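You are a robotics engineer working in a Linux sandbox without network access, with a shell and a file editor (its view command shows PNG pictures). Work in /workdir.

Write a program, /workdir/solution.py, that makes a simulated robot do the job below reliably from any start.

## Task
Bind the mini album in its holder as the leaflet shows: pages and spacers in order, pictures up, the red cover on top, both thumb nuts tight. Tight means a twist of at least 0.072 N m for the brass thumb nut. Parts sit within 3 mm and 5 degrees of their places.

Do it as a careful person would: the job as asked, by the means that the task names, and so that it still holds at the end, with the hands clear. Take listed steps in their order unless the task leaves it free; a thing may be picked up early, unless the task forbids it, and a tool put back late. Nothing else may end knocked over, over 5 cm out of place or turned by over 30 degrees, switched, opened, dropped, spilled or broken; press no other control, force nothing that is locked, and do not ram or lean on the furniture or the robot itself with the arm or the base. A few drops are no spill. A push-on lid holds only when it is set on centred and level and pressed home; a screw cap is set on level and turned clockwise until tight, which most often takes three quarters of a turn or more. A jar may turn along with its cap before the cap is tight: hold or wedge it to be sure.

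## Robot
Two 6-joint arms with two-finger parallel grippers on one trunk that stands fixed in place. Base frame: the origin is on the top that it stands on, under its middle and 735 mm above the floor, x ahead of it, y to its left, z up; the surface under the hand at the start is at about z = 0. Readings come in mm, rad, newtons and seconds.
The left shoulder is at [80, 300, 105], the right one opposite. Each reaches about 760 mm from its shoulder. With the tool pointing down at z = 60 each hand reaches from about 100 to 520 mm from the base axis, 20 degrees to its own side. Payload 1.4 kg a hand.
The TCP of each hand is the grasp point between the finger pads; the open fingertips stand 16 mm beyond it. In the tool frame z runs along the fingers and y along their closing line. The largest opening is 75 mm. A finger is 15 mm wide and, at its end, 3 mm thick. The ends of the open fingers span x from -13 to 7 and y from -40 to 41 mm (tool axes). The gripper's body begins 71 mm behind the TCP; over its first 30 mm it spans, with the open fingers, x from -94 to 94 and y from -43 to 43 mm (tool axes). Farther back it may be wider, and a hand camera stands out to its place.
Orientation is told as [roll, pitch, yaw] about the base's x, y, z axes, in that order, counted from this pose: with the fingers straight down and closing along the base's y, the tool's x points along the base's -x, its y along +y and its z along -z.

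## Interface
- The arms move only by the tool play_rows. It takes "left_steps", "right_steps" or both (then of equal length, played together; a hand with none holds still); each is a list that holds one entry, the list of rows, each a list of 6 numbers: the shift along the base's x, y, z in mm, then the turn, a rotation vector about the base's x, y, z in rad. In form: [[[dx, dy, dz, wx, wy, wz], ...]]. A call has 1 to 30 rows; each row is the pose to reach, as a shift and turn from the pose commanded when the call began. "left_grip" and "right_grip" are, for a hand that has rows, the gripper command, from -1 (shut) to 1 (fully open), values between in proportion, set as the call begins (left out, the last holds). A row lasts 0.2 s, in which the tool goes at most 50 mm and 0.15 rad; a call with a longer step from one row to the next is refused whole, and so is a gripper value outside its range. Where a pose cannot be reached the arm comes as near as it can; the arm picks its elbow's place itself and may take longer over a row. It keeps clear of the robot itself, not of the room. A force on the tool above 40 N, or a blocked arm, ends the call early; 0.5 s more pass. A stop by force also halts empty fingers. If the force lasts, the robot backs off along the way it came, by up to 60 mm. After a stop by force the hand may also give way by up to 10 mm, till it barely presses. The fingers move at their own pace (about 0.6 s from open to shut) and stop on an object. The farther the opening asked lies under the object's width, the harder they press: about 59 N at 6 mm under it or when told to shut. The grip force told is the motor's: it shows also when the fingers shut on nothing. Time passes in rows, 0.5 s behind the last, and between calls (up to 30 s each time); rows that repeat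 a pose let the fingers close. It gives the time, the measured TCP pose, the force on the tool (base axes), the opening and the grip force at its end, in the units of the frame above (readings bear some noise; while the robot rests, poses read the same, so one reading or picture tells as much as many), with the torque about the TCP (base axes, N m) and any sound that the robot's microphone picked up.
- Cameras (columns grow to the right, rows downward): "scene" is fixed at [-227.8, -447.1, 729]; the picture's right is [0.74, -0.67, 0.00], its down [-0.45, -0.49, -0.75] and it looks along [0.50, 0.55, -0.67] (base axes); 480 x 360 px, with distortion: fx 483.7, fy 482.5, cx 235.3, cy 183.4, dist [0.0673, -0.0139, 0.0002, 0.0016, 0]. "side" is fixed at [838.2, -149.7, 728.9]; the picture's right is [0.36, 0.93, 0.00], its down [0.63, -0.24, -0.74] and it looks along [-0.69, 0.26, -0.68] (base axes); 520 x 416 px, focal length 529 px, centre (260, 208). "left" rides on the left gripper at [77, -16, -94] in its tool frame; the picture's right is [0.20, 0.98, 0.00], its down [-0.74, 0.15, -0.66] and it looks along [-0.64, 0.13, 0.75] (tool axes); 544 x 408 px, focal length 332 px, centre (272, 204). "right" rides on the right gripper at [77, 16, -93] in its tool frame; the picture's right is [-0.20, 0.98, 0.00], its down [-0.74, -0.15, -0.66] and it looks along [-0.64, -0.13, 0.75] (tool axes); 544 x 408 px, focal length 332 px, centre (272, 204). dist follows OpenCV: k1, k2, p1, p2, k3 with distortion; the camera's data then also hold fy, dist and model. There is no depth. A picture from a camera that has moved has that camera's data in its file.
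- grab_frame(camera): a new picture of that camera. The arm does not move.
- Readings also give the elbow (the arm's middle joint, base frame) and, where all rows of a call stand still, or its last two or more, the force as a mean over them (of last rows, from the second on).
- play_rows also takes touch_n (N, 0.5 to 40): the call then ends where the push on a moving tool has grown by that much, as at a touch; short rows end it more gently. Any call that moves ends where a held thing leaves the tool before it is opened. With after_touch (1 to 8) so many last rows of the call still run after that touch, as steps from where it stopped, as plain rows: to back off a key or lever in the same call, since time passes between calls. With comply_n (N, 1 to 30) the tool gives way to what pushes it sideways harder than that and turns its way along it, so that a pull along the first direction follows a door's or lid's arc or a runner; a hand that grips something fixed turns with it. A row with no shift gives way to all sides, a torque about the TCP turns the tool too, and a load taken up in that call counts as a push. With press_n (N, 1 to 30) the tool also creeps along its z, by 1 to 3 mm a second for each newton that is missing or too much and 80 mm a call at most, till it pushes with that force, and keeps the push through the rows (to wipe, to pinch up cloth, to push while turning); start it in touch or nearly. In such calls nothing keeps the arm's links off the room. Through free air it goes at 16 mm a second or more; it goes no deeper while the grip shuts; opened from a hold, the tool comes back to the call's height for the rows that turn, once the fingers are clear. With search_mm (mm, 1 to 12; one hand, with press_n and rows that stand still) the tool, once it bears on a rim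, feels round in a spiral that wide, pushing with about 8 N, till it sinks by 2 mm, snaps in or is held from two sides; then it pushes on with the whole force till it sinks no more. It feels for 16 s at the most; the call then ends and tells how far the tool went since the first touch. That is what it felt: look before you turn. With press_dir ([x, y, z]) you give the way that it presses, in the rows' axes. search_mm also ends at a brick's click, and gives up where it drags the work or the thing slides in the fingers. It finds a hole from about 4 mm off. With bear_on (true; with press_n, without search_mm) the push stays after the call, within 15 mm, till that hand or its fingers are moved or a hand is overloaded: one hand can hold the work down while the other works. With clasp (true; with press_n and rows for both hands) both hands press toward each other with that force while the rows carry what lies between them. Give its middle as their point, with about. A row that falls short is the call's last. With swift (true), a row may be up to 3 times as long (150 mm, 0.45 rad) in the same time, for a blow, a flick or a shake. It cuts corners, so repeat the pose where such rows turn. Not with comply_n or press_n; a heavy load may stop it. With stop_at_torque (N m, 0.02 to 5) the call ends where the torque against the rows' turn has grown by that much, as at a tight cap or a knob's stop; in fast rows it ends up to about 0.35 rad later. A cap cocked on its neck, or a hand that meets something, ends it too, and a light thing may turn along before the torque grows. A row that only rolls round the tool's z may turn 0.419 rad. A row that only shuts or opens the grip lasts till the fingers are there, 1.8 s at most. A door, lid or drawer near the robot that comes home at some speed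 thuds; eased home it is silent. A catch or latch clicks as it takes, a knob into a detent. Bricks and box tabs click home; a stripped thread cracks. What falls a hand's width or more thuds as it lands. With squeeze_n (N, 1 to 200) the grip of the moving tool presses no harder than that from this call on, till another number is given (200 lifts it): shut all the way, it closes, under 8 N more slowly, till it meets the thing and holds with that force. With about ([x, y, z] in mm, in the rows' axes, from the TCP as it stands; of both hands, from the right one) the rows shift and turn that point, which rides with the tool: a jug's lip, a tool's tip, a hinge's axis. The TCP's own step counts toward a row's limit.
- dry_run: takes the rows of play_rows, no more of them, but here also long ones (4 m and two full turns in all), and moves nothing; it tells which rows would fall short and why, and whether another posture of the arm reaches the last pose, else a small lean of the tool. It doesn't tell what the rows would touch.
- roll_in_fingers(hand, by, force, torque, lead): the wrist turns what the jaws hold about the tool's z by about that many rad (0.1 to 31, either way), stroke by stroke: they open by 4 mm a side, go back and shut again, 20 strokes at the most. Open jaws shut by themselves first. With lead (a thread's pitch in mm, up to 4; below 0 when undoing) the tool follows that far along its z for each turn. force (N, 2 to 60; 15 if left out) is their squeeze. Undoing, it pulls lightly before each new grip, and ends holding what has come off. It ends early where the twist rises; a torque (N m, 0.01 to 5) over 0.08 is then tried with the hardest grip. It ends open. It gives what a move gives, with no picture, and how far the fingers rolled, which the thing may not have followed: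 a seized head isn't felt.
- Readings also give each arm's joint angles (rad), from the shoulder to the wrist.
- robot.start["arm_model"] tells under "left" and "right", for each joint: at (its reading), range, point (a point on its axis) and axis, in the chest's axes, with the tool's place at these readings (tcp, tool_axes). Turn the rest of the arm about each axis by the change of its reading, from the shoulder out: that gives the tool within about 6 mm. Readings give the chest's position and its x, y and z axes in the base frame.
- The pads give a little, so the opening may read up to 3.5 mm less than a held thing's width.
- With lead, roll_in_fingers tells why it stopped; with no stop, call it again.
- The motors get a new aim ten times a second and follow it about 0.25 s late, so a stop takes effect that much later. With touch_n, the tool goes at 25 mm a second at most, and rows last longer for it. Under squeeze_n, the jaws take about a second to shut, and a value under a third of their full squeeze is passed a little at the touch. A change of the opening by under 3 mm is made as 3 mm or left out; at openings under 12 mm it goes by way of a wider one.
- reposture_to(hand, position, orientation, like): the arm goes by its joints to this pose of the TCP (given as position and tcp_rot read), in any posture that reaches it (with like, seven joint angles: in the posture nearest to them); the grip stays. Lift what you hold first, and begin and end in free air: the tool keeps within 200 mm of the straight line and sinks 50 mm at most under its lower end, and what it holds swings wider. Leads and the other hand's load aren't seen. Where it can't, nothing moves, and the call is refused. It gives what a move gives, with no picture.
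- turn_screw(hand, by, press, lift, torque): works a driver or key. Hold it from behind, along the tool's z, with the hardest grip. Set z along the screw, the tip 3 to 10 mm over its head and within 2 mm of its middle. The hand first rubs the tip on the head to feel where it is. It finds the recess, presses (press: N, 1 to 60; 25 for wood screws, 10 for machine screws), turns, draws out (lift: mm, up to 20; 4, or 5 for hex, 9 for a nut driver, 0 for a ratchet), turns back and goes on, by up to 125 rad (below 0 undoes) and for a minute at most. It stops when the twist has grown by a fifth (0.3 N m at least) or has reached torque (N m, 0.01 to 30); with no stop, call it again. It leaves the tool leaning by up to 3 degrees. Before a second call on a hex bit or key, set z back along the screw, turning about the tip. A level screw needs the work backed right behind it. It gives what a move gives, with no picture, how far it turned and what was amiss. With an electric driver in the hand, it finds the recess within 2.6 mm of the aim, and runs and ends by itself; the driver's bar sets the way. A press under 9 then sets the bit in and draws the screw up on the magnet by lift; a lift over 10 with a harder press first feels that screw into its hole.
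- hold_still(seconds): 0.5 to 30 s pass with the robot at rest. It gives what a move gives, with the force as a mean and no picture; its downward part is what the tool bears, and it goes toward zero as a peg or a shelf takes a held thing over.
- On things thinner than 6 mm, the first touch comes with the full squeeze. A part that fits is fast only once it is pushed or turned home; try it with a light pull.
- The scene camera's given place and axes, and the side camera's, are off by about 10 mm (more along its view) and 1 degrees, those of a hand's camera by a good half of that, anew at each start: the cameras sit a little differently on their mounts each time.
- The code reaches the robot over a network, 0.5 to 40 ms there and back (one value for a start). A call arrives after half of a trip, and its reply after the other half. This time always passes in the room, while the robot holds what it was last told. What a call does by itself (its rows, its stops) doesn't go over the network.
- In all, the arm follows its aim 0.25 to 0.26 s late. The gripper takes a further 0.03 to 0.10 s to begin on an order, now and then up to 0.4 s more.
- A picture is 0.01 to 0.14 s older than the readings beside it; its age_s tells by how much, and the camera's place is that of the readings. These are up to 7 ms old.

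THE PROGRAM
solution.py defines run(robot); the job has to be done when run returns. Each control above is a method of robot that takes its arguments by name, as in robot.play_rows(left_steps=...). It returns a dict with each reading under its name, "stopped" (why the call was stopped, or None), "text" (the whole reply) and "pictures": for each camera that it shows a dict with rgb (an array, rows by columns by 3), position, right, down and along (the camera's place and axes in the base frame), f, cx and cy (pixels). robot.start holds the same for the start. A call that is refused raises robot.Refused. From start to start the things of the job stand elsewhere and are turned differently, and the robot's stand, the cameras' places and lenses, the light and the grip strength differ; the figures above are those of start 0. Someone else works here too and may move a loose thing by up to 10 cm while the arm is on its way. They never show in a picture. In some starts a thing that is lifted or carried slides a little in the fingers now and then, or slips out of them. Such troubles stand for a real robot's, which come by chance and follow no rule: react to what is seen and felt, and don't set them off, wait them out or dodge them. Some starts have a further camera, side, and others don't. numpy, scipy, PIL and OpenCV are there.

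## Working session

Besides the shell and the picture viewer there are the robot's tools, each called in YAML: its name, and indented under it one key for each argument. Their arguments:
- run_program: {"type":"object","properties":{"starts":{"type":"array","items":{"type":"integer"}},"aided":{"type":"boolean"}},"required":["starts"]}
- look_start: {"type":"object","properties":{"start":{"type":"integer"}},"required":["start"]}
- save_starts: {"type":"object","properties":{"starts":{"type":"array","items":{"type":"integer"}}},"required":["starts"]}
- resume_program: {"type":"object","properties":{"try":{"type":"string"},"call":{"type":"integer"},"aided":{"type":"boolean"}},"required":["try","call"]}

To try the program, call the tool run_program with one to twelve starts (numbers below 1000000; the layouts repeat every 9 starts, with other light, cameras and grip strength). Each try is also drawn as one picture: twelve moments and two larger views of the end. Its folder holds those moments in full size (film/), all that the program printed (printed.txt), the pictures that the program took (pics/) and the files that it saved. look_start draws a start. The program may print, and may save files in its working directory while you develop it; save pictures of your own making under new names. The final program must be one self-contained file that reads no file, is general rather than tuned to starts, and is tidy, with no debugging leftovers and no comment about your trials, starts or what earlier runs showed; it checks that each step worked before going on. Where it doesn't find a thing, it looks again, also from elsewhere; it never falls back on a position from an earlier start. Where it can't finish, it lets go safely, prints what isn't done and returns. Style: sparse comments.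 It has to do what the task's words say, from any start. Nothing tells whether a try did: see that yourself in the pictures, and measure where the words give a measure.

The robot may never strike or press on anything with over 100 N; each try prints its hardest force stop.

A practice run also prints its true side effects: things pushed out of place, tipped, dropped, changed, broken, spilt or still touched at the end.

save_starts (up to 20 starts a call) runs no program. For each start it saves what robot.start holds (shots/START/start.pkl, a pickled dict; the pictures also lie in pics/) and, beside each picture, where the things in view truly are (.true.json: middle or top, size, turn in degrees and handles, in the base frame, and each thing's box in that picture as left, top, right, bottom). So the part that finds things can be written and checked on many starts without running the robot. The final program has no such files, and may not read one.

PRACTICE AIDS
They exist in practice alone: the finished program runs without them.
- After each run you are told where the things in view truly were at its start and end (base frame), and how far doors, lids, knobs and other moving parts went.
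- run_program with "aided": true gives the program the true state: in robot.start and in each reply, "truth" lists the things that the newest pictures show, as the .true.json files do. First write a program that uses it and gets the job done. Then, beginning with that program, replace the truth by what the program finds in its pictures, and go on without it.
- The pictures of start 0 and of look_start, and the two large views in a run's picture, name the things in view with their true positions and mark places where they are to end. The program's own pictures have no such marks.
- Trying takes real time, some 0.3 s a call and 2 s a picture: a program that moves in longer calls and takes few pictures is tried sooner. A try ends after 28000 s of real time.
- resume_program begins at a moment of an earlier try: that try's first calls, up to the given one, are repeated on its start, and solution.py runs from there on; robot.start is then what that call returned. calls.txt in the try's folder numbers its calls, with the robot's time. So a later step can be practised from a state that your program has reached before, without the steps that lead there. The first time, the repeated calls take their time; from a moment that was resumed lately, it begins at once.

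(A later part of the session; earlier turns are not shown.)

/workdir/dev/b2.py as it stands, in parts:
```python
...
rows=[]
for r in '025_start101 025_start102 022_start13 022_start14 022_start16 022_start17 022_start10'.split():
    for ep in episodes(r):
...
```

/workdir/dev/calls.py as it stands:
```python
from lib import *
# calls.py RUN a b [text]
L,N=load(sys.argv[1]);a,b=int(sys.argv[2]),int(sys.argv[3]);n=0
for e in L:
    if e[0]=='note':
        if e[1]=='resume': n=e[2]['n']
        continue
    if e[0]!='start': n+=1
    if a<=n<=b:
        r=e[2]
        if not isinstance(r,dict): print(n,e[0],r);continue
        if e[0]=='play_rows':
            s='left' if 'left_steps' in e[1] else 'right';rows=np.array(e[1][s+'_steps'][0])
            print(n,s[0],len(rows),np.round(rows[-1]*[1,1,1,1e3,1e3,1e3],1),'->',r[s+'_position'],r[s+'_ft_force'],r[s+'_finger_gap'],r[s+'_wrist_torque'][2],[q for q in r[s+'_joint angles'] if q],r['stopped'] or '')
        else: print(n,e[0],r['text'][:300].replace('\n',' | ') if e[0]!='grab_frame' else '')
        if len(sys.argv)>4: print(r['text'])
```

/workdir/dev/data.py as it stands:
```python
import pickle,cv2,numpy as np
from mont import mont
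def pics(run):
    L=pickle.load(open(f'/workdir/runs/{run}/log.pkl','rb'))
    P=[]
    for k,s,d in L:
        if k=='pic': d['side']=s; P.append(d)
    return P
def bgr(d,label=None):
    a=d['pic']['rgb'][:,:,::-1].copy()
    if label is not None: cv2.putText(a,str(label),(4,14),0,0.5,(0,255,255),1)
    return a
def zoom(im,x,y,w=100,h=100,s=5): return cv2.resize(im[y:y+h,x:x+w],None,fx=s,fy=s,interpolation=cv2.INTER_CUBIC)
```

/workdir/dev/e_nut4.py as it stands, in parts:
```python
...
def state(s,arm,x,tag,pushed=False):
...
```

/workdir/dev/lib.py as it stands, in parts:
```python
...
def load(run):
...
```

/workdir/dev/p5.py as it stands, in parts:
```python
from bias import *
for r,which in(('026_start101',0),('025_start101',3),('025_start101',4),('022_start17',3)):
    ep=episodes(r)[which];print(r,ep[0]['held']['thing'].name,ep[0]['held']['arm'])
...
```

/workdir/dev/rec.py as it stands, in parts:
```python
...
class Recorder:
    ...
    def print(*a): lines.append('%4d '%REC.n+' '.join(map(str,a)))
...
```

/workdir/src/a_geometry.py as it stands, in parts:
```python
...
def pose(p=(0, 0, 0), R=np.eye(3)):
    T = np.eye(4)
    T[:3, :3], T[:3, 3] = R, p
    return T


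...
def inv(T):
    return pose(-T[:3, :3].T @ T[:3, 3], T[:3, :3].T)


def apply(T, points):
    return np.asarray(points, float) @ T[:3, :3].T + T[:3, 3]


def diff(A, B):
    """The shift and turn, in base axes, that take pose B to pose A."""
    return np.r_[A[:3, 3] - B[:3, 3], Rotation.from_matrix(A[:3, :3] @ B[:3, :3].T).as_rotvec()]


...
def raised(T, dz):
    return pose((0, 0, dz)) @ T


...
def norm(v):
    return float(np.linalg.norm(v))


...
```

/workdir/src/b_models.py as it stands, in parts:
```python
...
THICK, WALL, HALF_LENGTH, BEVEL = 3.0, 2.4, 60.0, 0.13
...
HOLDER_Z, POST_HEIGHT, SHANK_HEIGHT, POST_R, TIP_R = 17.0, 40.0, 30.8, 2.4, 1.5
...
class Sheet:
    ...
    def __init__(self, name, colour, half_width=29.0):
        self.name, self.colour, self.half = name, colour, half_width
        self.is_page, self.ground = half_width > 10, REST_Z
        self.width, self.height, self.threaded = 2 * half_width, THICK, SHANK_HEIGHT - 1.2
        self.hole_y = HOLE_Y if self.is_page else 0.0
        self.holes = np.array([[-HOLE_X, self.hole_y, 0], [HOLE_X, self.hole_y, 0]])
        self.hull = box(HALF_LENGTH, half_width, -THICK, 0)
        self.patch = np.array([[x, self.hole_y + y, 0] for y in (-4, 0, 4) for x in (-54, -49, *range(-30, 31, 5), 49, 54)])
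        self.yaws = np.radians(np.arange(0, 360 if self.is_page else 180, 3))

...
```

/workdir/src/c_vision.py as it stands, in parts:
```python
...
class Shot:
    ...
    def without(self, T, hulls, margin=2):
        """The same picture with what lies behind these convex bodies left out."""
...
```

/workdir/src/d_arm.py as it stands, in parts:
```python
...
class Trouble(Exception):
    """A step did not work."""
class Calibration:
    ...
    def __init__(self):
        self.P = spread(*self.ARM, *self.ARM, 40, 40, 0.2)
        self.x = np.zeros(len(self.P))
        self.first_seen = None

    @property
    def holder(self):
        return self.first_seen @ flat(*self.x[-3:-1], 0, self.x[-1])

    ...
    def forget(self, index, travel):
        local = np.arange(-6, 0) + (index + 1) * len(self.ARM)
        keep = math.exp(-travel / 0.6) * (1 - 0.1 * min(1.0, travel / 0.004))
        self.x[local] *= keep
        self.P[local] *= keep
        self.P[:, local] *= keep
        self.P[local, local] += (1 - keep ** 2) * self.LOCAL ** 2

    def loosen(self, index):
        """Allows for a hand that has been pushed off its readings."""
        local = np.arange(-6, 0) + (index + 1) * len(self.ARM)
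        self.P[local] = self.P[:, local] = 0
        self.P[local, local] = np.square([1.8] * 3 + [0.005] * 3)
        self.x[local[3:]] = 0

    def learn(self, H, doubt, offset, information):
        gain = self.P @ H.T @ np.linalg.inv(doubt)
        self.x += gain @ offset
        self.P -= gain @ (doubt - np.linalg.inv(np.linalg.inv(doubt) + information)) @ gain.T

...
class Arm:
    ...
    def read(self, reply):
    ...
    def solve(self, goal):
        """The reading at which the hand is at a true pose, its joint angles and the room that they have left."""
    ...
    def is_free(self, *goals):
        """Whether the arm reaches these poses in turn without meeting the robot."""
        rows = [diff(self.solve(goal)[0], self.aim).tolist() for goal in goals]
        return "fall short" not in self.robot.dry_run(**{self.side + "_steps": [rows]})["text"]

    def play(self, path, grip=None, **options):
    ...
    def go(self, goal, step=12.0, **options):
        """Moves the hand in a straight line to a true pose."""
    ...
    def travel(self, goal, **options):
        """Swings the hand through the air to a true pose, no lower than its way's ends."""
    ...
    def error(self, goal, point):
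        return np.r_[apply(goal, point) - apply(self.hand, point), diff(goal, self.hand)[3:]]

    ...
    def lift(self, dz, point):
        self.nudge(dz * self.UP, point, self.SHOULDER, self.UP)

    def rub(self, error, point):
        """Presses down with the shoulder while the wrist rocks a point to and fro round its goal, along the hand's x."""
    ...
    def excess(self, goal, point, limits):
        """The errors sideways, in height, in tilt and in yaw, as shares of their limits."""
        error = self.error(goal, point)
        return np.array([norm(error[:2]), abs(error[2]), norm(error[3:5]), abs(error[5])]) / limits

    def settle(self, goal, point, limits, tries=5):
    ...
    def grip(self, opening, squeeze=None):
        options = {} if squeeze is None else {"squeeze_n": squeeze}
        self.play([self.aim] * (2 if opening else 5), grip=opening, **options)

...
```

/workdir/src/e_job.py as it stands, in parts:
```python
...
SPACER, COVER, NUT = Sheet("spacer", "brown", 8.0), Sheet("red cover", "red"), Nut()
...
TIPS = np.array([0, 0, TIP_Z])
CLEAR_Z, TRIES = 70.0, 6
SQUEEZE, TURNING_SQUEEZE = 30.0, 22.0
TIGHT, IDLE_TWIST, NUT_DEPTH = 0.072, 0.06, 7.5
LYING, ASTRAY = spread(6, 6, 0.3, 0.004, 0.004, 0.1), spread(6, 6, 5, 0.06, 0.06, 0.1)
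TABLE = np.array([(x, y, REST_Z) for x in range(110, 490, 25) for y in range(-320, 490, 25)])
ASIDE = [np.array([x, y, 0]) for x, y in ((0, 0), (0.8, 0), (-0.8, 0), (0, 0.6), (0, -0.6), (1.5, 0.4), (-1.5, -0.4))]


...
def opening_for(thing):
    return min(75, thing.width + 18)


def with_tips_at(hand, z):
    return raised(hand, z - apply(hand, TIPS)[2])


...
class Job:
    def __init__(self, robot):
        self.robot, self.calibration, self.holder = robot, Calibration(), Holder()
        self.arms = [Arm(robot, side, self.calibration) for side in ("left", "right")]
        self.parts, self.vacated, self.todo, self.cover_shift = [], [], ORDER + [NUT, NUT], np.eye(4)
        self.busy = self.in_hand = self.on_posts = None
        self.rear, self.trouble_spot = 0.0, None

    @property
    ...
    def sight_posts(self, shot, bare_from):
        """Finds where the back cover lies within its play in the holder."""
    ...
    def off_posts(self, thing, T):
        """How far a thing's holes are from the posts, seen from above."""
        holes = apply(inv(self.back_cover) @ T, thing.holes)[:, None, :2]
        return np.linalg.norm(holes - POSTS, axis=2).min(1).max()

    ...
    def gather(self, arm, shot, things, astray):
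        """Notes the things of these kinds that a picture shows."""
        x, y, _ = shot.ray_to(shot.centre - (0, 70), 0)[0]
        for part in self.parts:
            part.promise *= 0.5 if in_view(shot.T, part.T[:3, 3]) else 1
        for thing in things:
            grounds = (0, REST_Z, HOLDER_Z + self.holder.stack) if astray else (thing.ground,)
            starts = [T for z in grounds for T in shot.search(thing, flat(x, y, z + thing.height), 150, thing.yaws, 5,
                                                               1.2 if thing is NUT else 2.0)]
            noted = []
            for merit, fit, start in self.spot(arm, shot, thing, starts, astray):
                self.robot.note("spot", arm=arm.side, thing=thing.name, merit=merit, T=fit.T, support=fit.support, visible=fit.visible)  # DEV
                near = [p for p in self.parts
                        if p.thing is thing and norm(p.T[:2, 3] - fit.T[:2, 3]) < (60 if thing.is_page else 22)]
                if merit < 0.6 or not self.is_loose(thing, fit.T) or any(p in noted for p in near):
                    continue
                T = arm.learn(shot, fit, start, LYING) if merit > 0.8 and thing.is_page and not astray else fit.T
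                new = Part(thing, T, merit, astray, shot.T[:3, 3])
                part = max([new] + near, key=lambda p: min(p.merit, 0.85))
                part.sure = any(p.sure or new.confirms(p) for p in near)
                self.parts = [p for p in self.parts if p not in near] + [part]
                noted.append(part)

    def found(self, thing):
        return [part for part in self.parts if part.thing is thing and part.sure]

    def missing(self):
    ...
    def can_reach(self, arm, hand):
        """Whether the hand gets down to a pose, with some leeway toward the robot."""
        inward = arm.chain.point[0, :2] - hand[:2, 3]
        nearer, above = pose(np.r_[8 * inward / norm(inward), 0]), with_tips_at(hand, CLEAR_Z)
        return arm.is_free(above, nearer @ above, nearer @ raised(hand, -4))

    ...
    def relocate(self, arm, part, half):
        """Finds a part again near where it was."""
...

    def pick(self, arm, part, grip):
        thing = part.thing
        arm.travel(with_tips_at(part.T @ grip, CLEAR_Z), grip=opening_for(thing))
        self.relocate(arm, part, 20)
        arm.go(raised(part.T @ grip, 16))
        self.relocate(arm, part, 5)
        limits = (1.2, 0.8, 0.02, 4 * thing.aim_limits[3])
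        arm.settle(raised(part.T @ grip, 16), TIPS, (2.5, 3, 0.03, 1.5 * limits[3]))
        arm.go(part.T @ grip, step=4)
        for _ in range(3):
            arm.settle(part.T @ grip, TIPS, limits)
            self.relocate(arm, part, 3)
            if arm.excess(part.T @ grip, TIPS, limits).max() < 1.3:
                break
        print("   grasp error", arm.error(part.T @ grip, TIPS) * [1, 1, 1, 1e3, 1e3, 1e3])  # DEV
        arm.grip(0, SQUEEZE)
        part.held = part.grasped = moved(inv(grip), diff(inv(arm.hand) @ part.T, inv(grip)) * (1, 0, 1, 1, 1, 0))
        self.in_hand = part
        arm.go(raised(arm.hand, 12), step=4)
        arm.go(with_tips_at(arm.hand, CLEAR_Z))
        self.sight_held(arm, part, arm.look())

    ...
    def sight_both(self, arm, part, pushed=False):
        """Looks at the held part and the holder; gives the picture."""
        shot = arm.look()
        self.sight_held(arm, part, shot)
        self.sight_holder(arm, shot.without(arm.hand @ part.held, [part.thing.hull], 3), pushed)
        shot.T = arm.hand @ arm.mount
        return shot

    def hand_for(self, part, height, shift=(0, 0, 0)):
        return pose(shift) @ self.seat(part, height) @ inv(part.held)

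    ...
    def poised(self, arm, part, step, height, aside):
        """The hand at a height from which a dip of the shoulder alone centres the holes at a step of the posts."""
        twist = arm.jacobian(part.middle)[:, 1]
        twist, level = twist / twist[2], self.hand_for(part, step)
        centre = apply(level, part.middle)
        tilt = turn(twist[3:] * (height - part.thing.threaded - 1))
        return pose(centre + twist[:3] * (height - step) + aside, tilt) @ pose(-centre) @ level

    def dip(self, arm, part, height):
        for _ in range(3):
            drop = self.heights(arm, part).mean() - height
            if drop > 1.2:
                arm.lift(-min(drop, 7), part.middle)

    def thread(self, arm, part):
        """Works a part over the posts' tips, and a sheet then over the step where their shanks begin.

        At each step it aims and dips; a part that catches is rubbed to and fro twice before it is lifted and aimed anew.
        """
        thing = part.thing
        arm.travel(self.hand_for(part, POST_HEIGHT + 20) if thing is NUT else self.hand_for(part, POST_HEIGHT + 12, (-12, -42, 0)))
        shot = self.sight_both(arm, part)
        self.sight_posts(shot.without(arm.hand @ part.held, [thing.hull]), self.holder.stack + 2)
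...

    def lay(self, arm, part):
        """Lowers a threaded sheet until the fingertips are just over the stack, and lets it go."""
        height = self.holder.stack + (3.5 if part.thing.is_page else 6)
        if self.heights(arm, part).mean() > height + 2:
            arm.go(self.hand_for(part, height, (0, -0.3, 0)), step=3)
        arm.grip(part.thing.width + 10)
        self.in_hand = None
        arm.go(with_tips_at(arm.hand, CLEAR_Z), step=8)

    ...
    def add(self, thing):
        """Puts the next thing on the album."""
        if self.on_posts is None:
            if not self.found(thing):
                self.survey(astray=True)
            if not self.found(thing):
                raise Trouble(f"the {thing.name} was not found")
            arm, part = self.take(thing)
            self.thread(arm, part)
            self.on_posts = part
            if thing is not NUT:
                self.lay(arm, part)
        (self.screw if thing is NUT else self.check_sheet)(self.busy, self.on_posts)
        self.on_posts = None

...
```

View /workdir/tmp/a.png

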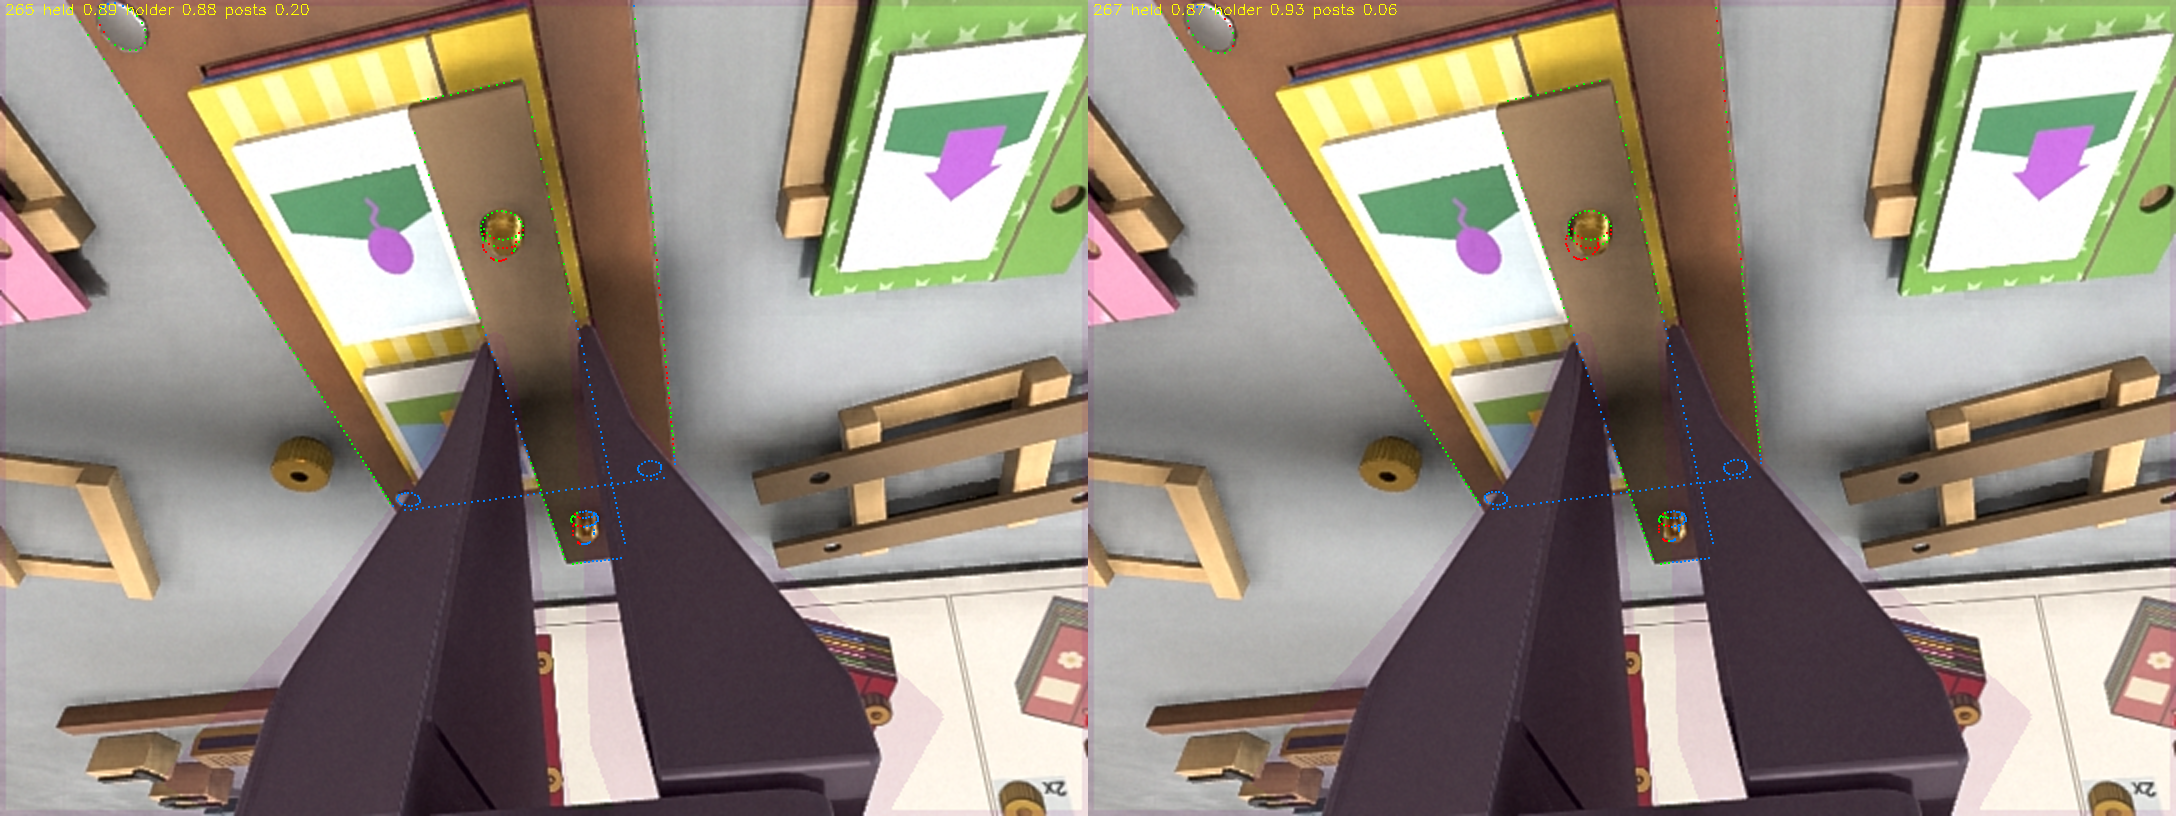

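```bash
cd /workdir/dev && cat > r20.py <<'E'
from lib import *
import collections,re
C=collections.Counter()
for r in ['025_start101','025_start102','024_start100','024_start103','024_start104','023_start101']:
    L=pickle.load(open(f'/workdir/runs/{r}/log.pkl','rb'))
    for e in L:
        if e[0]=='dry_run': C[re.sub(r'[-\d.]+','#',e[2]['text'])[:420]]+=1
for k,v in C.most_common(12): print(v,k,'\n')
E
python3 r20.py; awk '$1>=708 && $1<=800' ../runs/025_start101/out.txt | cut -c1-170; python3 calls.py 025_start101 734 790
```

```text
190 every row is in reach 

39 left hand would fall short: row # (row #: the arm would meet the robot's body; short by # mm and # rad; no clear posture reaches the last pose from here; it does with the tool turned by [#, #, #] rad about the base axes) 

11 left hand would fall short: row #, #, # (row #: the arm would meet the robot's body; short by # mm and # rad; no clear posture reaches the last pose from here; it does with the tool turned by [#, #, #] rad about the base axes) 

11 left hand would fall short: row #, #, # (row #: the arm would meet the robot's body; short by # mm and # rad; no clear posture reaches the last pose from here) 

4 left hand would fall short: row #, # (row #: the arm would meet the robot's body; short by # mm and # rad; no clear posture reaches the last pose from here; it does with the tool turned by [#, #, #] rad about the base axes) 

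4 right hand would fall short: row # (row #: the arm would meet the robot's body; short by # mm and # rad; no clear posture reaches the last pose from here; it does with the tool turned by [#, #, #] rad about the base axes) 

3 right hand would fall short: row # (row #: joint # at its end (# is at the shoulder); short by # mm and # rad; another posture of the arm reaches the last pose) 

2 right hand would fall short: row # (row #: the arm would meet the robot's body; short by # mm and # rad; another posture of the arm reaches the last pose) 

 710    posts 0.62 1.0 [ 0.4  0.3 -1.2]
 710    seated 0.82 0.99 [ -0.8   0.3  -0.4  -0.1 -10.1   4.8]
 710    checkpoint
 711 title page left [182.7 -42.   12. ] [-24.    0.   -3.9] pitch -0.1 cost 2.16 crowding 0.0
 713 Trouble: the title page is not where it was
 713    checkpoint
 718    view left [218.5 100.3] -1.8 78 [] ['tit']
 721    view left [208.6 198.4] -1.5 44 [] ['tit']
 724    view left [232.  353.2] -0.6 42 [('tit', 30, 0.87)] ['tit']
 727    view left [240. 300.] -0.9 59 [('tit', 32, 0.9)] ['tit']
 730    view left [315. 300.] -1.8 53 [] []
 737 title page left [233.4 280.3  13.7] [-24.    0.   -2.5] pitch 0.15 cost 2.88 crowding 0.0
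 761    grasp error [ -0.8   5.8  -4.9   9.5  -1.1 -45.1]
 765    slid? 0.06 0.18 [  -9.     0.     4.6    0.2 -116.4    5.2]
 765 Trouble: the title page is not right in the fingers
 765    checkpoint
 770    view left [232.  246.8] 0.6 130 [('tit', 29, 0.86)] ['tit']
 773    view left [208.6 198.4] 0.3 94 [] []
 778 title page left [230.9 272.9  11.7] [-24.    0.   -2.5] pitch 0.15 cost 2.82 crowding 0.0
 785    grasp error [  0.8   0.6  -0.   -2.3 -10.   -2.2]
 791    posts 0.74 0.5 [ 0.5  0.3 -1.4]
 796    at [ 0.2 -0.7 43.7  0.1 -1.  47.2] [-0.5 -0.5 -0.4] 
 796      excess [1.6 0.  0.3 0.7]
 798    at [ 0.8 -0.  43.4  0.7 -0.2 47.3] [ 0.2  0.1 -0.1] 
 798      excess [1.  0.  0.3 0.6]
734 dry_run left hand would fall short: row 1, 2, 3 (row 1: the arm would meet the robot's body; short by 23.0 mm and 0.314 rad; no clear posture reaches the last pose from here)
735 dry_run left hand would fall short: row 3 (row 3: the arm would meet the robot's body; short by 44.0 mm and 0.0 rad; no clear posture reaches the last pose from here; it does with the tool turned by [0.035, 0.262, 0.0] rad about the base axes)
736 dry_run left hand would fall short: row 3 (row 3: the arm would meet the robot's body; short by 24.0 mm and 0.0 rad; no clear posture reaches the last pose from here; it does with the tool turned by [-0.157, 0.209, 0.017] rad about the base axes)
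737 dry_run every row is in reach
738 l 22 [-113.3  -21.   -16.2  243.1  233.4 1696.2] -> [194.4, 297.3, 93.6] [0.0, -0.3, 0.2] 74.7 -0.08 [0.047, -0.059, 2.108, 1.401, 1.578, -0.054] 
739 grab_frame 
740 l 5 [ -1.9  -1.4 -44.2  30.8 -18.8  -9.9] -> [185.9, 295.4, 58.1] [7.8, 0.4, 8.6] 74.7 0.06 [0.061, -0.028, 2.236, 1.262, 1.581, -0.03] 
741 grab_frame 
742 l 2 [ 2.  -1.  -1.6  1.9 -7.6 -6.4] -> [189.5, 292.6, 52.3] [1.3, 0.8, 3.9] 74.7 0.03 [0.075, -0.021, 2.246, 1.229, 1.583, -0.01] 
743 l 6 [ -0.5   3.6 -15.8  -8.5   0.1 -10.8] -> [189.8, 290.5, 43.9] [9.5, -4.2, 9.8] 74.7 0.33 [0.068, 0.01, 2.258, 1.199, 1.569, 0.003] 
744 l 2 [  1.6  -0.8   2.3   4.7 -24.6 -16.2] -> [191.3, 289.8, 40.1] [10.5, -1.6, 7.7] 74.7 0.31 [0.072, 0.007, 2.271, 1.175, 1.569, 0.007] 
745 l 2 [ 0.1 -0.2  0.2  0.4 -5.5 -2.1] -> [191.8, 289.4, 40.5] [10.5, -2.7, 6.4] 74.7 0.32 [0.073, -0.002, 2.274, 1.171, 1.569, 0.009] 
746 l 2 [-1.8  0.9 -3.3  3.  26.3  5.9] -> [191.6, 289.6, 40.1] [8.3, -3.1, 7.7] 74.7 0.36 [0.072, 0.003, 2.272, 1.173, 1.569, 0.012] 
747 l 2 [ 0.5 -0.5  0.9 -0.3 -7.  -3.7] -> [191.4, 289.3, 39.6] [7.9, -2.0, 7.2] 74.7 0.31 [0.073, 0.003, 2.276, 1.169, 1.569, 0.012] 
748 l 2 [  1.    0.5   1.6  -1.6 -14.4   4.1] -> [191.8, 289.3, 40.0] [10.3, -3.3, 6.8] 74.7 0.38 [0.073, -0.005, 2.278, 1.166, 1.569, 0.012] 
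749 grab_frame 
750 l 2 [-0.8  1.  -3.7  2.7 16.3 -3.9] -> [191.5, 289.6, 39.9] [8.8, -3.7, 9.2] 74.7 0.37 [0.072, 0.002, 2.274, 1.169, 1.569, 0.014] 
751 l 2 [ 0.5 -0.6  1.  -0.5 -7.1 -4.1] -> [191.4, 289.3, 39.7] [9.1, -3.7, 8.6] 74.7 0.42 [0.073, 0.002, 2.276, 1.169, 1.569, 0.012] 
752 l 2 [ 0.2  0.4  0.3 -0.6 -2.1  3. ] -> [191.5, 289.6, 39.6] [9.6, -3.2, 9.4] 74.7 0.39 [0.072, 0.002, 2.276, 1.168, 1.569, 0.014] 
753 l 2 [ 0.  -0.4  0.1  0.2 -0.9 -3.1] -> [191.4, 289.4, 39.6] [9.2, -4.2, 7.2] 74.7 0.36 [0.072, 0.002, 2.276, 1.168, 1.569, 0.014] 
754 l 2 [ 0.1  0.5  0.  -0.2 -0.4  3.9] -> [191.4, 289.4, 39.6] [9.2, -4.3, 8.2] 74.7 0.38 [0.072, 0.002, 2.276, 1.168, 1.569, 0.014] 
755 grab_frame 
756 l 2 [  0.5   0.2   1.7  -1.2 -12.5   2.2] -> [191.8, 289.5, 39.8] [10.4, -3.7, 7.2] 74.7 0.37 [0.07, -0.003, 2.278, 1.166, 1.569, 0.014] 
757 l 2 [-1.5  0.2 -2.5  2.4 21.3  1.6] -> [191.8, 289.3, 39.7] [7.1, -3.6, 8.1] 74.7 0.32 [0.073, -0.003, 2.278, 1.166, 1.569, 0.016] 
758 l 2 [ 0.6  0.6  0.9 -0.5 -8.1  4.3] -> [191.8, 289.5, 39.6] [7.5, -3.9, 8.5] 74.7 0.36 [0.07, -0.003, 2.278, 1.166, 1.569, 0.016] 
759 l 2 [ 0.1 -0.5  0.3 -0.3 -2.3 -2.9] -> [191.7, 289.4, 39.5] [8.4, -4.6, 7.5] 74.7 0.39 [0.072, -0.003, 2.278, 1.164, 1.569, 0.016] 
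760 l 2 [ 0.  -0.2  0.   0.1 -0.8 -2. ] -> [191.7, 289.4, 39.5] [8.5, -4.1, 8.2] 74.7 0.34 [0.072, -0.003, 2.278, 1.164, 1.569, 0.016] 
761 grab_frame 
762 l 5 [0. 0. 0. 0. 0. 0.] -> [191.7, 289.7, 39.6] [7.1, -2.8, 8.8] 0.0 0.32 [0.072, -0.005, 2.279, 1.164, 1.573, 0.019] 
763 l 4 [  6.2  -6.   25.4  -8.9 -16.3  55.5] -> [192.7, 290.1, 51.8] [0.1, 0.7, -1.9] 0.0 0.02 [0.073, -0.024, 2.244, 1.218, 1.574, 0.021] 
764 l 5 [-0.2  0.8 43.4  1.9  0.5  4.2] -> [193.7, 291.0, 95.0] [-0.3, 0.3, -1.5] 0.0 0.04 [0.07, -0.079, 2.112, 1.4, 1.576, 0.016] 
765 grab_frame 
766 l 2 [0. 0. 0. 0. 0. 0.] -> [193.4, 291.5, 95.8] [-0.7, -1.2, -1.1] 12.0 0.02 [0.068, -0.08, 2.112, 1.403, 1.578, 0.017] 
767 l 3 [-0.3  0.4  9.8 -0.3 -2.   0. ] -> [192.8, 291.1, 105.1] [0.6, -0.1, -1.9] 12.0 0.04 [0.068, -0.093, 2.084, 1.442, 1.578, 0.016] 
768 dry_run every row is in reach
769 l 12 [  19.4  -32.8    2.4   18.8 -268.   711.7] -> [214.3, 261.5, 114.1] [2.8, -0.9, 1.4] 74.7 -0.04 [0.035, -0.321, 2.14, 1.318, 1.536, 0.672] 
770 grab_frame 
771 dry_run every row is in reach
772 l 8 [ -27.6  -40.6    0.9   -1.6   21.2 -337.5] -> [191.0, 220.4, 113.9] [1.9, 0.1, 0.6] 74.7 -0.02 [0.325, -0.342, 2.155, 1.321, 1.525, 0.634] 
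773 grab_frame 
774 dry_run left hand would fall short: row 3 (row 3: the arm would meet the robot's body; short by 59.0 mm and 0.0 rad; no clear posture reaches the last pose from here; it does with the tool turned by [-0.349, 0.384, 0.017] rad about the base axes)
775 dry_run left hand would fall short: row 3 (row 3: the arm would meet the robot's body; short by 41.0 mm and 0.0 rad; no clear posture reaches the last pose from here; it does with the tool turned by [0.017, 0.262, 0.0] rad about the base axes)
776 dry_run left hand would fall short: row 2, 3 (row 2: the arm would meet the robot's body; short by 9.0 mm and 0.0 rad; no clear posture reaches the last pose from here; it does with the tool turned by [0.035, 0.524, 0.0] rad about the base axes)
777 dry_run left hand would fall short: row 1, 2, 3 (row 1: the arm would meet the robot's body; short by 12.0 mm and 0.07 rad; no clear posture reaches the last pose from here; it does with the tool turned by [0.384, 0.349, 0.087] rad about the base axes)
778 dry_run every row is in reach
779 l 11 [   7.3   72.1  -16.4   25.2  268.5 -378.2] -> [192.7, 289.4, 94.6] [-0.4, -1.4, -1.3] 74.7 0.03 [0.08, -0.082, 2.117, 1.398, 1.58, 0.031] 
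780 grab_frame 
781 l 5 [ -7.2  -4.  -48.6  -5.7  20.5  32.7] -> [188.2, 288.9, 51.9] [0.4, -0.6, 1.3] 74.7 -0.04 [0.082, -0.026, 2.251, 1.227, 1.578, 0.038] 
782 grab_frame 
783 l 6 [  0.2  -1.  -16.1 -15.8  -1.9  -4.5] -> [190.0, 287.2, 35.0] [2.0, 0.0, 1.6] 74.7 -0.02 [0.082, 0.012, 2.288, 1.152, 1.569, 0.04] 
784 l 3 [ 0.   2.7  5.9 21.2 -5.1 -9.6] -> [188.9, 287.9, 35.5] [1.4, -0.3, -1.2] 74.7 0.0 [0.082, 0.01, 2.29, 1.155, 1.573, 0.04] 
785 grab_frame 
786 l 5 [0. 0. 0. 0. 0. 0.] -> [188.9, 287.8, 35.8] [1.3, 1.3, 0.3] 57.3 0.03 [0.086, 0.009, 2.29, 1.155, 1.574, 0.038] 
787 l 5 [  5.5  -0.2  14.4  -1.8 -17.7  -1.7] -> [190.0, 288.3, 47.3] [-0.6, -0.5, -2.1] 57.3 0.01 [0.082, -0.01, 2.257, 1.206, 1.574, 0.038] 
788 l 5 [-0.   1.4 47.8 -1.   0.2 -4.4] -> [191.3, 289.0, 94.9] [0.2, -0.6, -2.5] 57.3 0.01 [0.079, -0.072, 2.114, 1.408, 1.578, 0.037] 
789 grab_frame 
790 l 14 [  25.8 -229.6   -6.8   76.6  -30.6   34.3] -> [218.1, 67.1, 95.1] [-2.9, 2.7, -0.9] 57.3 -0.04 [0.799, 0.386, 1.564, 1.456, 1.461, 0.773] 
```

```bash
cd /workdir/dev && cat > r21.py <<'E'
from lib import *
import re
for r in sorted(glob.glob('/workdir/runs/02[2-6]*')):
    L=pickle.load(open(r+'/log.pkl','rb'));T={}
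    for e in L[:400]:
        if e[0]!='note' and isinstance(e[2],dict):
            for t in e[2].get('truth') or []:
                T.setdefault(t['name'],t)
    out=''
    for l in open(r+'/out.txt'):
        m=re.match(r'\s*\d+\s+(title page|yellow page|red cover|blue page) \[(.*?)\] (\S+)',l)
        if m:
            k={'title page':'title','yellow page':'yellow','red cover':'front cover','blue page':'blue'}[m[1]]
            t=[v for n,v in T.items() if k in n]
            if t: out+=' | %s %s err %s yaw %s'%(k[:3],t[0]['centre'][:2],np.round(np.array(m[2].split(),float)[:2]-t[0]['centre'][:2]),m[3])
    print(r[-12:],out)
print(L[0][2]['arm_model']['left']['range'])
E
python3 r21.py; cat e_survey.py
```

```text
/022_start10  | tit [211.0, 294.0] err [320. -67.] yaw 173 | fro [227.0, -248.0] err [303. 319.] yaw -1 | blu [219.0, -160.0] err [ 7. -3.] yaw 5 | fro [227.0, -248.0] err [ 9. -2.] yaw 6
/022_start11  | blu [164.0, -120.0] err [ 4. -1.] yaw -4 | fro [161.0, -208.0] err [ 0. -2.] yaw -4
/022_start12  | yel [246.0, 392.0] err [ 4. -1.] yaw -16 | tit [223.0, 307.0] err [ 3. -1.] yaw -16 | fro [155.0, -191.0] err [381. 252.] yaw -175
/022_start13  | fro [162.0, -212.0] err [321. 458.] yaw -162 | fro [162.0, -212.0] err [348. 467.] yaw -162 | fro [162.0, -212.0] err [330. 392.] yaw -5 | yel [220.0, 377.0] err [-4.  0.] yaw -14 | tit [200.0, 292.0] err [ 1. -2.] yaw -14 | blu [160.0, -124.0] err [ 0. -2.] yaw -1 | fro [162.0, -212.0] err [-5. -3.] yaw 0
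/022_start14  | yel [235.0, 403.0] err [-3.  1.] yaw -6 | tit [227.0, 315.0] err [-4.  1.] yaw -6 | fro [181.0, -228.0] err [314. 327.] yaw 17 | blu [170.0, -140.0] err [-12.  -2.] yaw 5 | fro [181.0, -228.0] err [-16.  -3.] yaw 6
/022_start15  | fro [237.0, -215.0] err [255. 345.] yaw -164 | tit [183.0, 309.0] err [348. -88.] yaw 169 | fro [237.0, -215.0] err [279. 281.] yaw -3
/022_start16  | fro [197.0, -204.0] err [323. 539.] yaw -158 | yel [269.0, 387.0] err [-16.  -5.] yaw -2 | tit [268.0, 299.0] err [-18.  -6.] yaw -2 | blu [181.0, -117.0] err [-14.  -2.] yaw 10 | fro [197.0, -204.0] err [-15.  -2.] yaw 10
/022_start17  | yel [211.0, 415.0] err [2. 1.] yaw -4 | tit [205.0, 327.0] err [3. 2.] yaw -5 | blu [199.0, -140.0] err [-3. -2.] yaw 12 | fro [221.0, -225.0] err [-7. -2.] yaw 12
023_start100  | blu [219.0, -160.0] err [ 2. -3.] yaw 3 | fro [227.0, -248.0] err [1. 1.] yaw 3 | yel [236.0, 379.0] err [15. -6.] yaw -18 | tit [211.0, 294.0] err [15. -3.] yaw -19
023_start101  | blu [164.0, -120.0] err [11. -6.] yaw -3 | fro [161.0, -208.0] err [10. -6.] yaw -3 | yel [218.0, 376.0] err [ 15. -12.] yaw -6 | tit [210.0, 288.0] err [ 13. -11.] yaw -6
024_start100  | blu [219.0, -160.0] err [-0.  1.] yaw 4 | fro [227.0, -248.0] err [2. 1.] yaw 4 | yel [236.0, 379.0] err [14. -9.] yaw -18 | tit [211.0, 294.0] err [11. -8.] yaw -18
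024_start102  | blu [194.0, -112.0] err [ 8. -1.] yaw -24 | fro [155.0, -191.0] err [16.  2.] yaw -24 | tit [223.0, 307.0] err [ 1. -2.] yaw -14 | yel [246.0, 392.0] err [ 0. -1.] yaw -13
024_start103  | blu [160.0, -124.0] err [ 6. -6.] yaw 2 | fro [162.0, -212.0] err [11. -8.] yaw 2 | yel [220.0, 377.0] err [ 4. -0.] yaw -13 | tit [200.0, 292.0] err [ 7. -4.] yaw -14
024_start104  | fro [181.0, -228.0] err [-20.  -2.] yaw 5 | blu [170.0, -140.0] err [-13.  -3.] yaw 5 | yel [235.0, 403.0] err [ 4. -8.] yaw -8 | tit [227.0, 315.0] err [-0. -7.] yaw -8
025_start101  | blu [164.0, -120.0] err [13. -9.] yaw -4 | tit [210.0, 288.0] err [ -27. -330.] yaw -5 | fro [161.0, -208.0] err [ 7. -6.] yaw -4 | yel [218.0, 376.0] err [ 24. -14.] yaw -7
025_start102  | blu [194.0, -112.0] err [13.  3.] yaw -24 | fro [155.0, -191.0] err [16.  2.] yaw -24 | yel [246.0, 392.0] err [-2. -1.] yaw -13 | tit [223.0, 307.0] err [ 2. -4.] yaw -13
026_start101 
026_start102 
[[-2.58309, 3.01942], [-1.53589, 2.05949], [0.0, 0.0], [0.03491, 3.05433], [-1.53589, 1.53589], [0.03491, 3.10669], [-2.05949, 2.05949]]
def _bind(s):
    s.robot.checkpoint(s)
    print('missing',[t.name for t in s.missing()],'time',s.busy.reply.get('time_s'))
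    for p in list(s.parts):
        if not p.sure: continue
        try: s.plan(p)
        except Trouble as t: print('Trouble',t)
Job.bind=_bind
```

```bash
cd /workdir/dev && cat > r22.py <<'E'
from lib import *
for r in sorted(glob.glob('/workdir/runs/02[2-6]*')):
    L=pickle.load(open(r+'/log.pkl','rb'));F={'left':[],'right':[]};n=0;G=[]
    for e in L:
        if e[0] in('note','start'): continue
        n+=1
        if e[0]=='play_rows' and isinstance(e[2],dict):
            s='left' if 'left_steps' in e[1] else 'right'
            if n<90: F[s].append(norm(e[2][s+'_ft_force']))
            if e[1].get(s+'_grip')==-1: G.append(round(norm(e[2][s+'_ft_force']),1))
    print(r[-12:],{s:np.round(np.percentile(f,[50,90,100]),1).tolist() for s,f in F.items()},G[:16])
E
python3 r22.py
```

```text
/022_start10 {'left': [3.5, 4.6, 5.3], 'right': [2.5, 4.5, 6.3]} [1.5, 1.1]
/022_start11 {'left': [3.6, 3.9, 5.4], 'right': [2.6, 5.1, 6.0]} [3.3, 0.8]
/022_start12 {'left': [3.9, 4.7, 5.5], 'right': [5.1, 7.1, 7.7]} []
/022_start13 {'left': [3.3, 4.9, 5.1], 'right': [3.0, 5.0, 6.2]} [1.8, 1.3, 1.2, 2.2, 0.9, 1.6, 1.4, 2.4, 3.2, 2.0]
/022_start14 {'left': [3.9, 4.8, 5.6], 'right': [2.9, 5.0, 6.0]} [2.1, 0.9, 1.7, 1.2, 3.5, 3.2, 4.1, 3.4, 1.5, 1.8]
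/022_start15 {'left': [3.4, 4.6, 5.7], 'right': [4.0, 6.1, 6.1]} []
/022_start16 {'left': [3.6, 4.4, 4.6], 'right': [3.3, 5.9, 7.1]} [2.1, 1.4, 2.3, 2.3, 3.5, 3.5, 3.9, 2.9, 2.8, 1.7]
/022_start17 {'left': [3.6, 4.6, 5.4], 'right': [2.9, 5.4, 6.5]} [2.0, 0.4, 1.4, 2.5, 1.3, 2.8, 4.1, 4.2, 3.4, 0.3]
023_start100 {'left': [3.3, 4.2, 4.3], 'right': [3.9, 5.0, 5.9]} []
023_start101 {'left': [3.4, 4.2, 4.7], 'right': [3.7, 4.6, 5.9]} []
024_start100 {'left': [3.6, 4.1, 4.3], 'right': [3.6, 5.9, 7.3]} []
024_start102 {'left': [3.5, 4.3, 4.6], 'right': [3.5, 5.1, 7.2]} []
024_start103 {'left': [3.3, 4.0, 4.2], 'right': [3.7, 4.9, 5.7]} []
024_start104 {'left': [3.6, 4.1, 4.4], 'right': [3.8, 5.1, 5.9]} []
025_start101 {'left': [3.5, 4.1, 4.5], 'right': [3.6, 5.3, 6.1]} [1.2, 2.9, 3.7, 2.4, 2.8, 3.3, 0.9, 1.5, 3.3, 11.6, 1.9, 1.1, 3.1, 3.1, 1.3, 1.4]
025_start102 {'left': [3.5, 4.3, 4.5], 'right': [3.7, 6.3, 7.2]} [3.1, 1.8, 1.9, 2.5, 5.1, 1.2, 1.3, 4.0, 3.5, 1.7, 2.9, 1.5, 2.7, 2.3, 2.6, 2.5]
026_start101 {'left': [3.3, 4.1, 5.3], 'right': [3.8, 5.4, 6.8]} [2.3]
026_start102 {'left': [3.2, 4.1, 5.7], 'right': [3.8, 5.5, 6.7]} [1.7]
```

```bash
cd /workdir && cp -r src /workdir/tmp/src_025 && python3 - <<'E'
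import re
def sub(f,a,b):
    t=open(f).read(); assert t.count(a)==1,(f,a,t.count(a)); open(f,'w').write(t.replace(a,b))
D,J='src/d_arm.py','src/e_job.py'
sub(D,'''        self.first_seen = None

''','''        self.first_seen = self.untouched = None

''')
sub(D,'''        self.P[local, local] += (1 - keep ** 2) * self.LOCAL ** 2

    def loosen(self, index):
        """Allows for a hand that has been pushed off its readings."""
        local = np.arange(-6, 0) + (index + 1) * len(self.ARM)
        self.P[local] = self.P[:, local] = 0
        self.P[local, local] = np.square([1.8] * 3 + [0.005] * 3)
        self.x[local[3:]] = 0
''','''        self.P[local, local] += (1 - keep ** 2) * self.LOCAL ** 2
        if travel > 0.1:
            self.untouched = None

    def loosen(self, index):
        """Allows for a hand that is pushed off its readings. Views from one place share their errors, so only the last counts."""
        local = np.arange(-6, 0) + (index + 1) * len(self.ARM)
        shift, self.untouched = self.x[local[:3]], self.untouched or (self.x, self.P)
        self.x, self.P = (state.copy() for state in self.untouched)
        self.P[local] = self.P[:, local] = 0
        self.P[local, local] = np.square([1.8] * 3 + [0.005] * 3)
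        self.x[local] = np.r_[shift, 0, 0, 0]
''')
sub(D,'''        """Whether the arm reaches these poses in turn without meeting the robot."""
        rows = [diff(self.solve(goal)[0], self.aim).tolist() for goal in goals]
        return "fall short" not in self.robot.dry_run(**{self.side + "_steps": [rows]})["text"]
''','''        """Whether the arm reaches these poses in turn and stays clear of the robot, also with the lean that it truly has."""
        told = [self.solve(goal)[0] for goal in goals]
        leaning = [pose(T[:3, 3], goal[:3, :3]) for T, goal in zip(told, goals)]
        for path, fault in ((told, "fall short"), (leaning, "robot's body")):
            rows = [diff(T, self.aim).tolist() for T in path]
            if fault in self.robot.dry_run(**{self.side + "_steps": [rows]})["text"]:
                return False
        return True
''')
sub(J,'''ASIDE = [np.array([x, y, 0]) for x, y in ((0, 0), (0.8, 0), (-0.8, 0), (0, 0.6), (0, -0.6), (1.5, 0.4), (-1.5, -0.4))]
''','''ASIDE = [(0, 0), (0, 0), (0, 0.7), (0, -0.7), (0.7, 0), (-0.7, 0), (0.9, 0.9), (-0.9, -0.9), (-0.9, 0.9), (0.9, -0.9),
         (0, 1.4), (0, -1.4), (1.5, 0), (-1.5, 0)]
''')
sub(J,'''        self.rear, self.trouble_spot = 0.0, None
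''','''        self.rear, self.leeway, self.trouble_spot = 0.0, 8.0, None
''')
sub(J,'''                self.parts = [p for p in self.parts if p not in near] + [part]
                noted.append(part)
''','''                self.parts = [p for p in self.parts if p not in near] + [part]
                noted.append(part)
        # In a glare, a coloured page looks white.
        coloured = [p.T[:2, 3] for p in self.parts if p.sure and p.thing.is_page and p.thing.colour != "white"]
        self.parts = [p for p in self.parts if p.thing.colour != "white" or all(norm(p.T[:2, 3] - c) > 30 for c in coloured)]
''')
sub(J,'''pose(np.r_[8 * inward / norm(inward), 0])''','''pose(np.r_[self.leeway * inward / norm(inward), 0])''')
sub(J,'''    def pick(self, arm, part, grip):
        thing = part.thing
        arm.travel(with_tips_at(part.T @ grip, CLEAR_Z), grip=opening_for(thing))
        self.relocate(arm, part, 20)
        arm.go(raised(part.T @ grip, 16))
        self.relocate(arm, part, 5)
        limits = (1.2, 0.8, 0.02, 4 * thing.aim_limits[3])
        arm.settle(raised(part.T @ grip, 16), TIPS, (2.5, 3, 0.03, 1.5 * limits[3]))
        arm.go(part.T @ grip, step=4)
        for _ in range(3):
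''','''    def lower(self, arm, goal, step):
        """Lowers the empty hand; if it is hindered, later grips keep farther from the robot."""
        arm.go(goal, step=step)
        if norm(arm.force) > HINDERED:
            self.leeway += 6
            raise Trouble(f"something is in the {arm.side} hand's way")

    def pick(self, arm, part, grip):
        thing = part.thing
        arm.travel(with_tips_at(part.T @ grip, CLEAR_Z), grip=opening_for(thing))
        self.relocate(arm, part, 20)
        self.lower(arm, raised(part.T @ grip, 16), 12)
        self.relocate(arm, part, 5)
        limits = (1.2, 0.8, 0.02, 4 * thing.aim_limits[3])
        arm.settle(raised(part.T @ grip, 16), TIPS, (2.5, 3, 0.03, 1.5 * limits[3]))
        self.lower(arm, part.T @ grip, 4)
        for _ in range(3):
''')
sub(J,'''        arm.grip(0, SQUEEZE)
        part.held = part.grasped''','''        if arm.excess(part.T @ grip, TIPS, limits).max() > 3.5:
            raise Trouble(f"the fingers do not get round the {thing.name}")
        arm.grip(0, SQUEEZE)
        part.held = part.grasped''')
sub(J,'''SQUEEZE, TURNING_SQUEEZE = 30.0, 22.0
''','''SQUEEZE, TURNING_SQUEEZE, HINDERED = 30.0, 22.0, 10.0
''')
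t=open(J).read()
a=t.index('    def thread(self, arm, part):'); b=t.index('    def lay(self, arm, part):')
t=t[:a]+'''    def poise_over_posts(self, arm, part):
        thing = part.thing
        arm.travel(self.hand_for(part, POST_HEIGHT + 20) if thing is NUT else self.hand_for(part, POST_HEIGHT + 12, (-12, -42, 0)))
        shot = self.sight_both(arm, part)
        self.sight_posts(shot.without(arm.hand @ part.held, [thing.hull]), self.holder.stack + 2)
        if arm.solve(self.hand_for(part, POST_HEIGHT))[2] < 0.02:
            raise Trouble(f"the {thing.name} has swung too far in the fingers")
        arm.go(self.poised(arm, part, POST_HEIGHT, POST_HEIGHT + 8, 0), step=8)
        arm.settle(self.poised(arm, part, POST_HEIGHT, POST_HEIGHT + 5, 0), part.middle, (1, 1.5, 0.03, 2 * thing.aim_limits[3]), 3)

    def thread(self, arm, part):
        """Works a part over the posts' tips, and a sheet then over the step where their shanks begin.

        At each step it aims and dips; a part that catches is lifted and aimed a little aside. Resting on
        the shanks, it also shows how much too high, and so too near the camera, it has been seen.
        """
        thing = part.thing
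        catches, pressed_at, touched, looks, too_high = {POST_HEIGHT: 0, SHANK_HEIGHT: 0}, None, False, 0, 0.4
        for _ in range(90):
            shot = self.sight_both(arm, part, touched)
            heights, looks = self.heights(arm, part), looks + 1
            print("   at", (apply(inv(self.back_cover) @ arm.hand @ part.held, thing.holes) - apply(part.seat, thing.holes)).ravel(), arm.force, pressed_at or "")  # DEV
            if heights.max() < thing.threaded and self.off_posts(thing, arm.hand @ part.held) < 3:
                print("  through", *catches.values())  # DEV
                return
            at_tips = thing is NUT or heights.max() > POST_HEIGHT - 1.5
            step, under, highest = (POST_HEIGHT, 5.5, 6) if at_tips else (SHANK_HEIGHT, 3.3, 4.5)
            caught = pressed_at == step
            catches[step] += caught
            if catches[step] == len(ASIDE):
                break
            aside = np.r_[ASIDE[catches[step]], 0]
            if not at_tips:
                too_high = np.clip(heights.max() - step - 0.15, -0.5, 1.2) if caught else too_high
                sight = apply(arm.hand, part.middle) - shot.T[:3, 3]
                aside = aside + too_high * sight / sight[2] * (1, 1, 0)
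                if heights.max() < 34:
                    self.sight_posts(shot, heights.max() + THICK + 1)
            if caught and np.ptp(heights) > 2 and catches[step] % 3:
                arm.rub(arm.error(self.hand_for(part, step - 3.3, aside), part.middle), part.middle)
                continue
            height = np.clip(heights.mean(), step + 2.2 + np.ptp(heights) / 2, step + highest)
            goal = self.poised(arm, part, step, height, aside)
            print("     excess", arm.excess(goal, part.middle, thing.aim_limits), aside[:2])  # DEV
            if not caught and arm.excess(goal, part.middle, thing.aim_limits).max() < 1 + 0.2 * looks * (1 if at_tips else looks):
                self.dip(arm, part, step - under)
                pressed_at, touched, looks = step, True, 0
                continue
            if caught:
                arm.lift(step + 3.5 - heights.mean(), part.middle)
            arm.settle(goal, part.middle, thing.aim_limits)
            pressed_at = None
        raise Trouble(f"the {thing.name} does not go onto the posts")

'''+t[b:]
open(J,'w').write(t)
sub(J,'''            self.thread(arm, part)
            self.on_posts = part''','''            self.poise_over_posts(arm, part)
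            self.thread(arm, part)
            self.on_posts = part''')
sub('src/b_models.py','SHANK_HEIGHT - 1.2','SHANK_HEIGHT - 1.0')
E
python3 dev/build.py dev
```

```text
1456 lines
```

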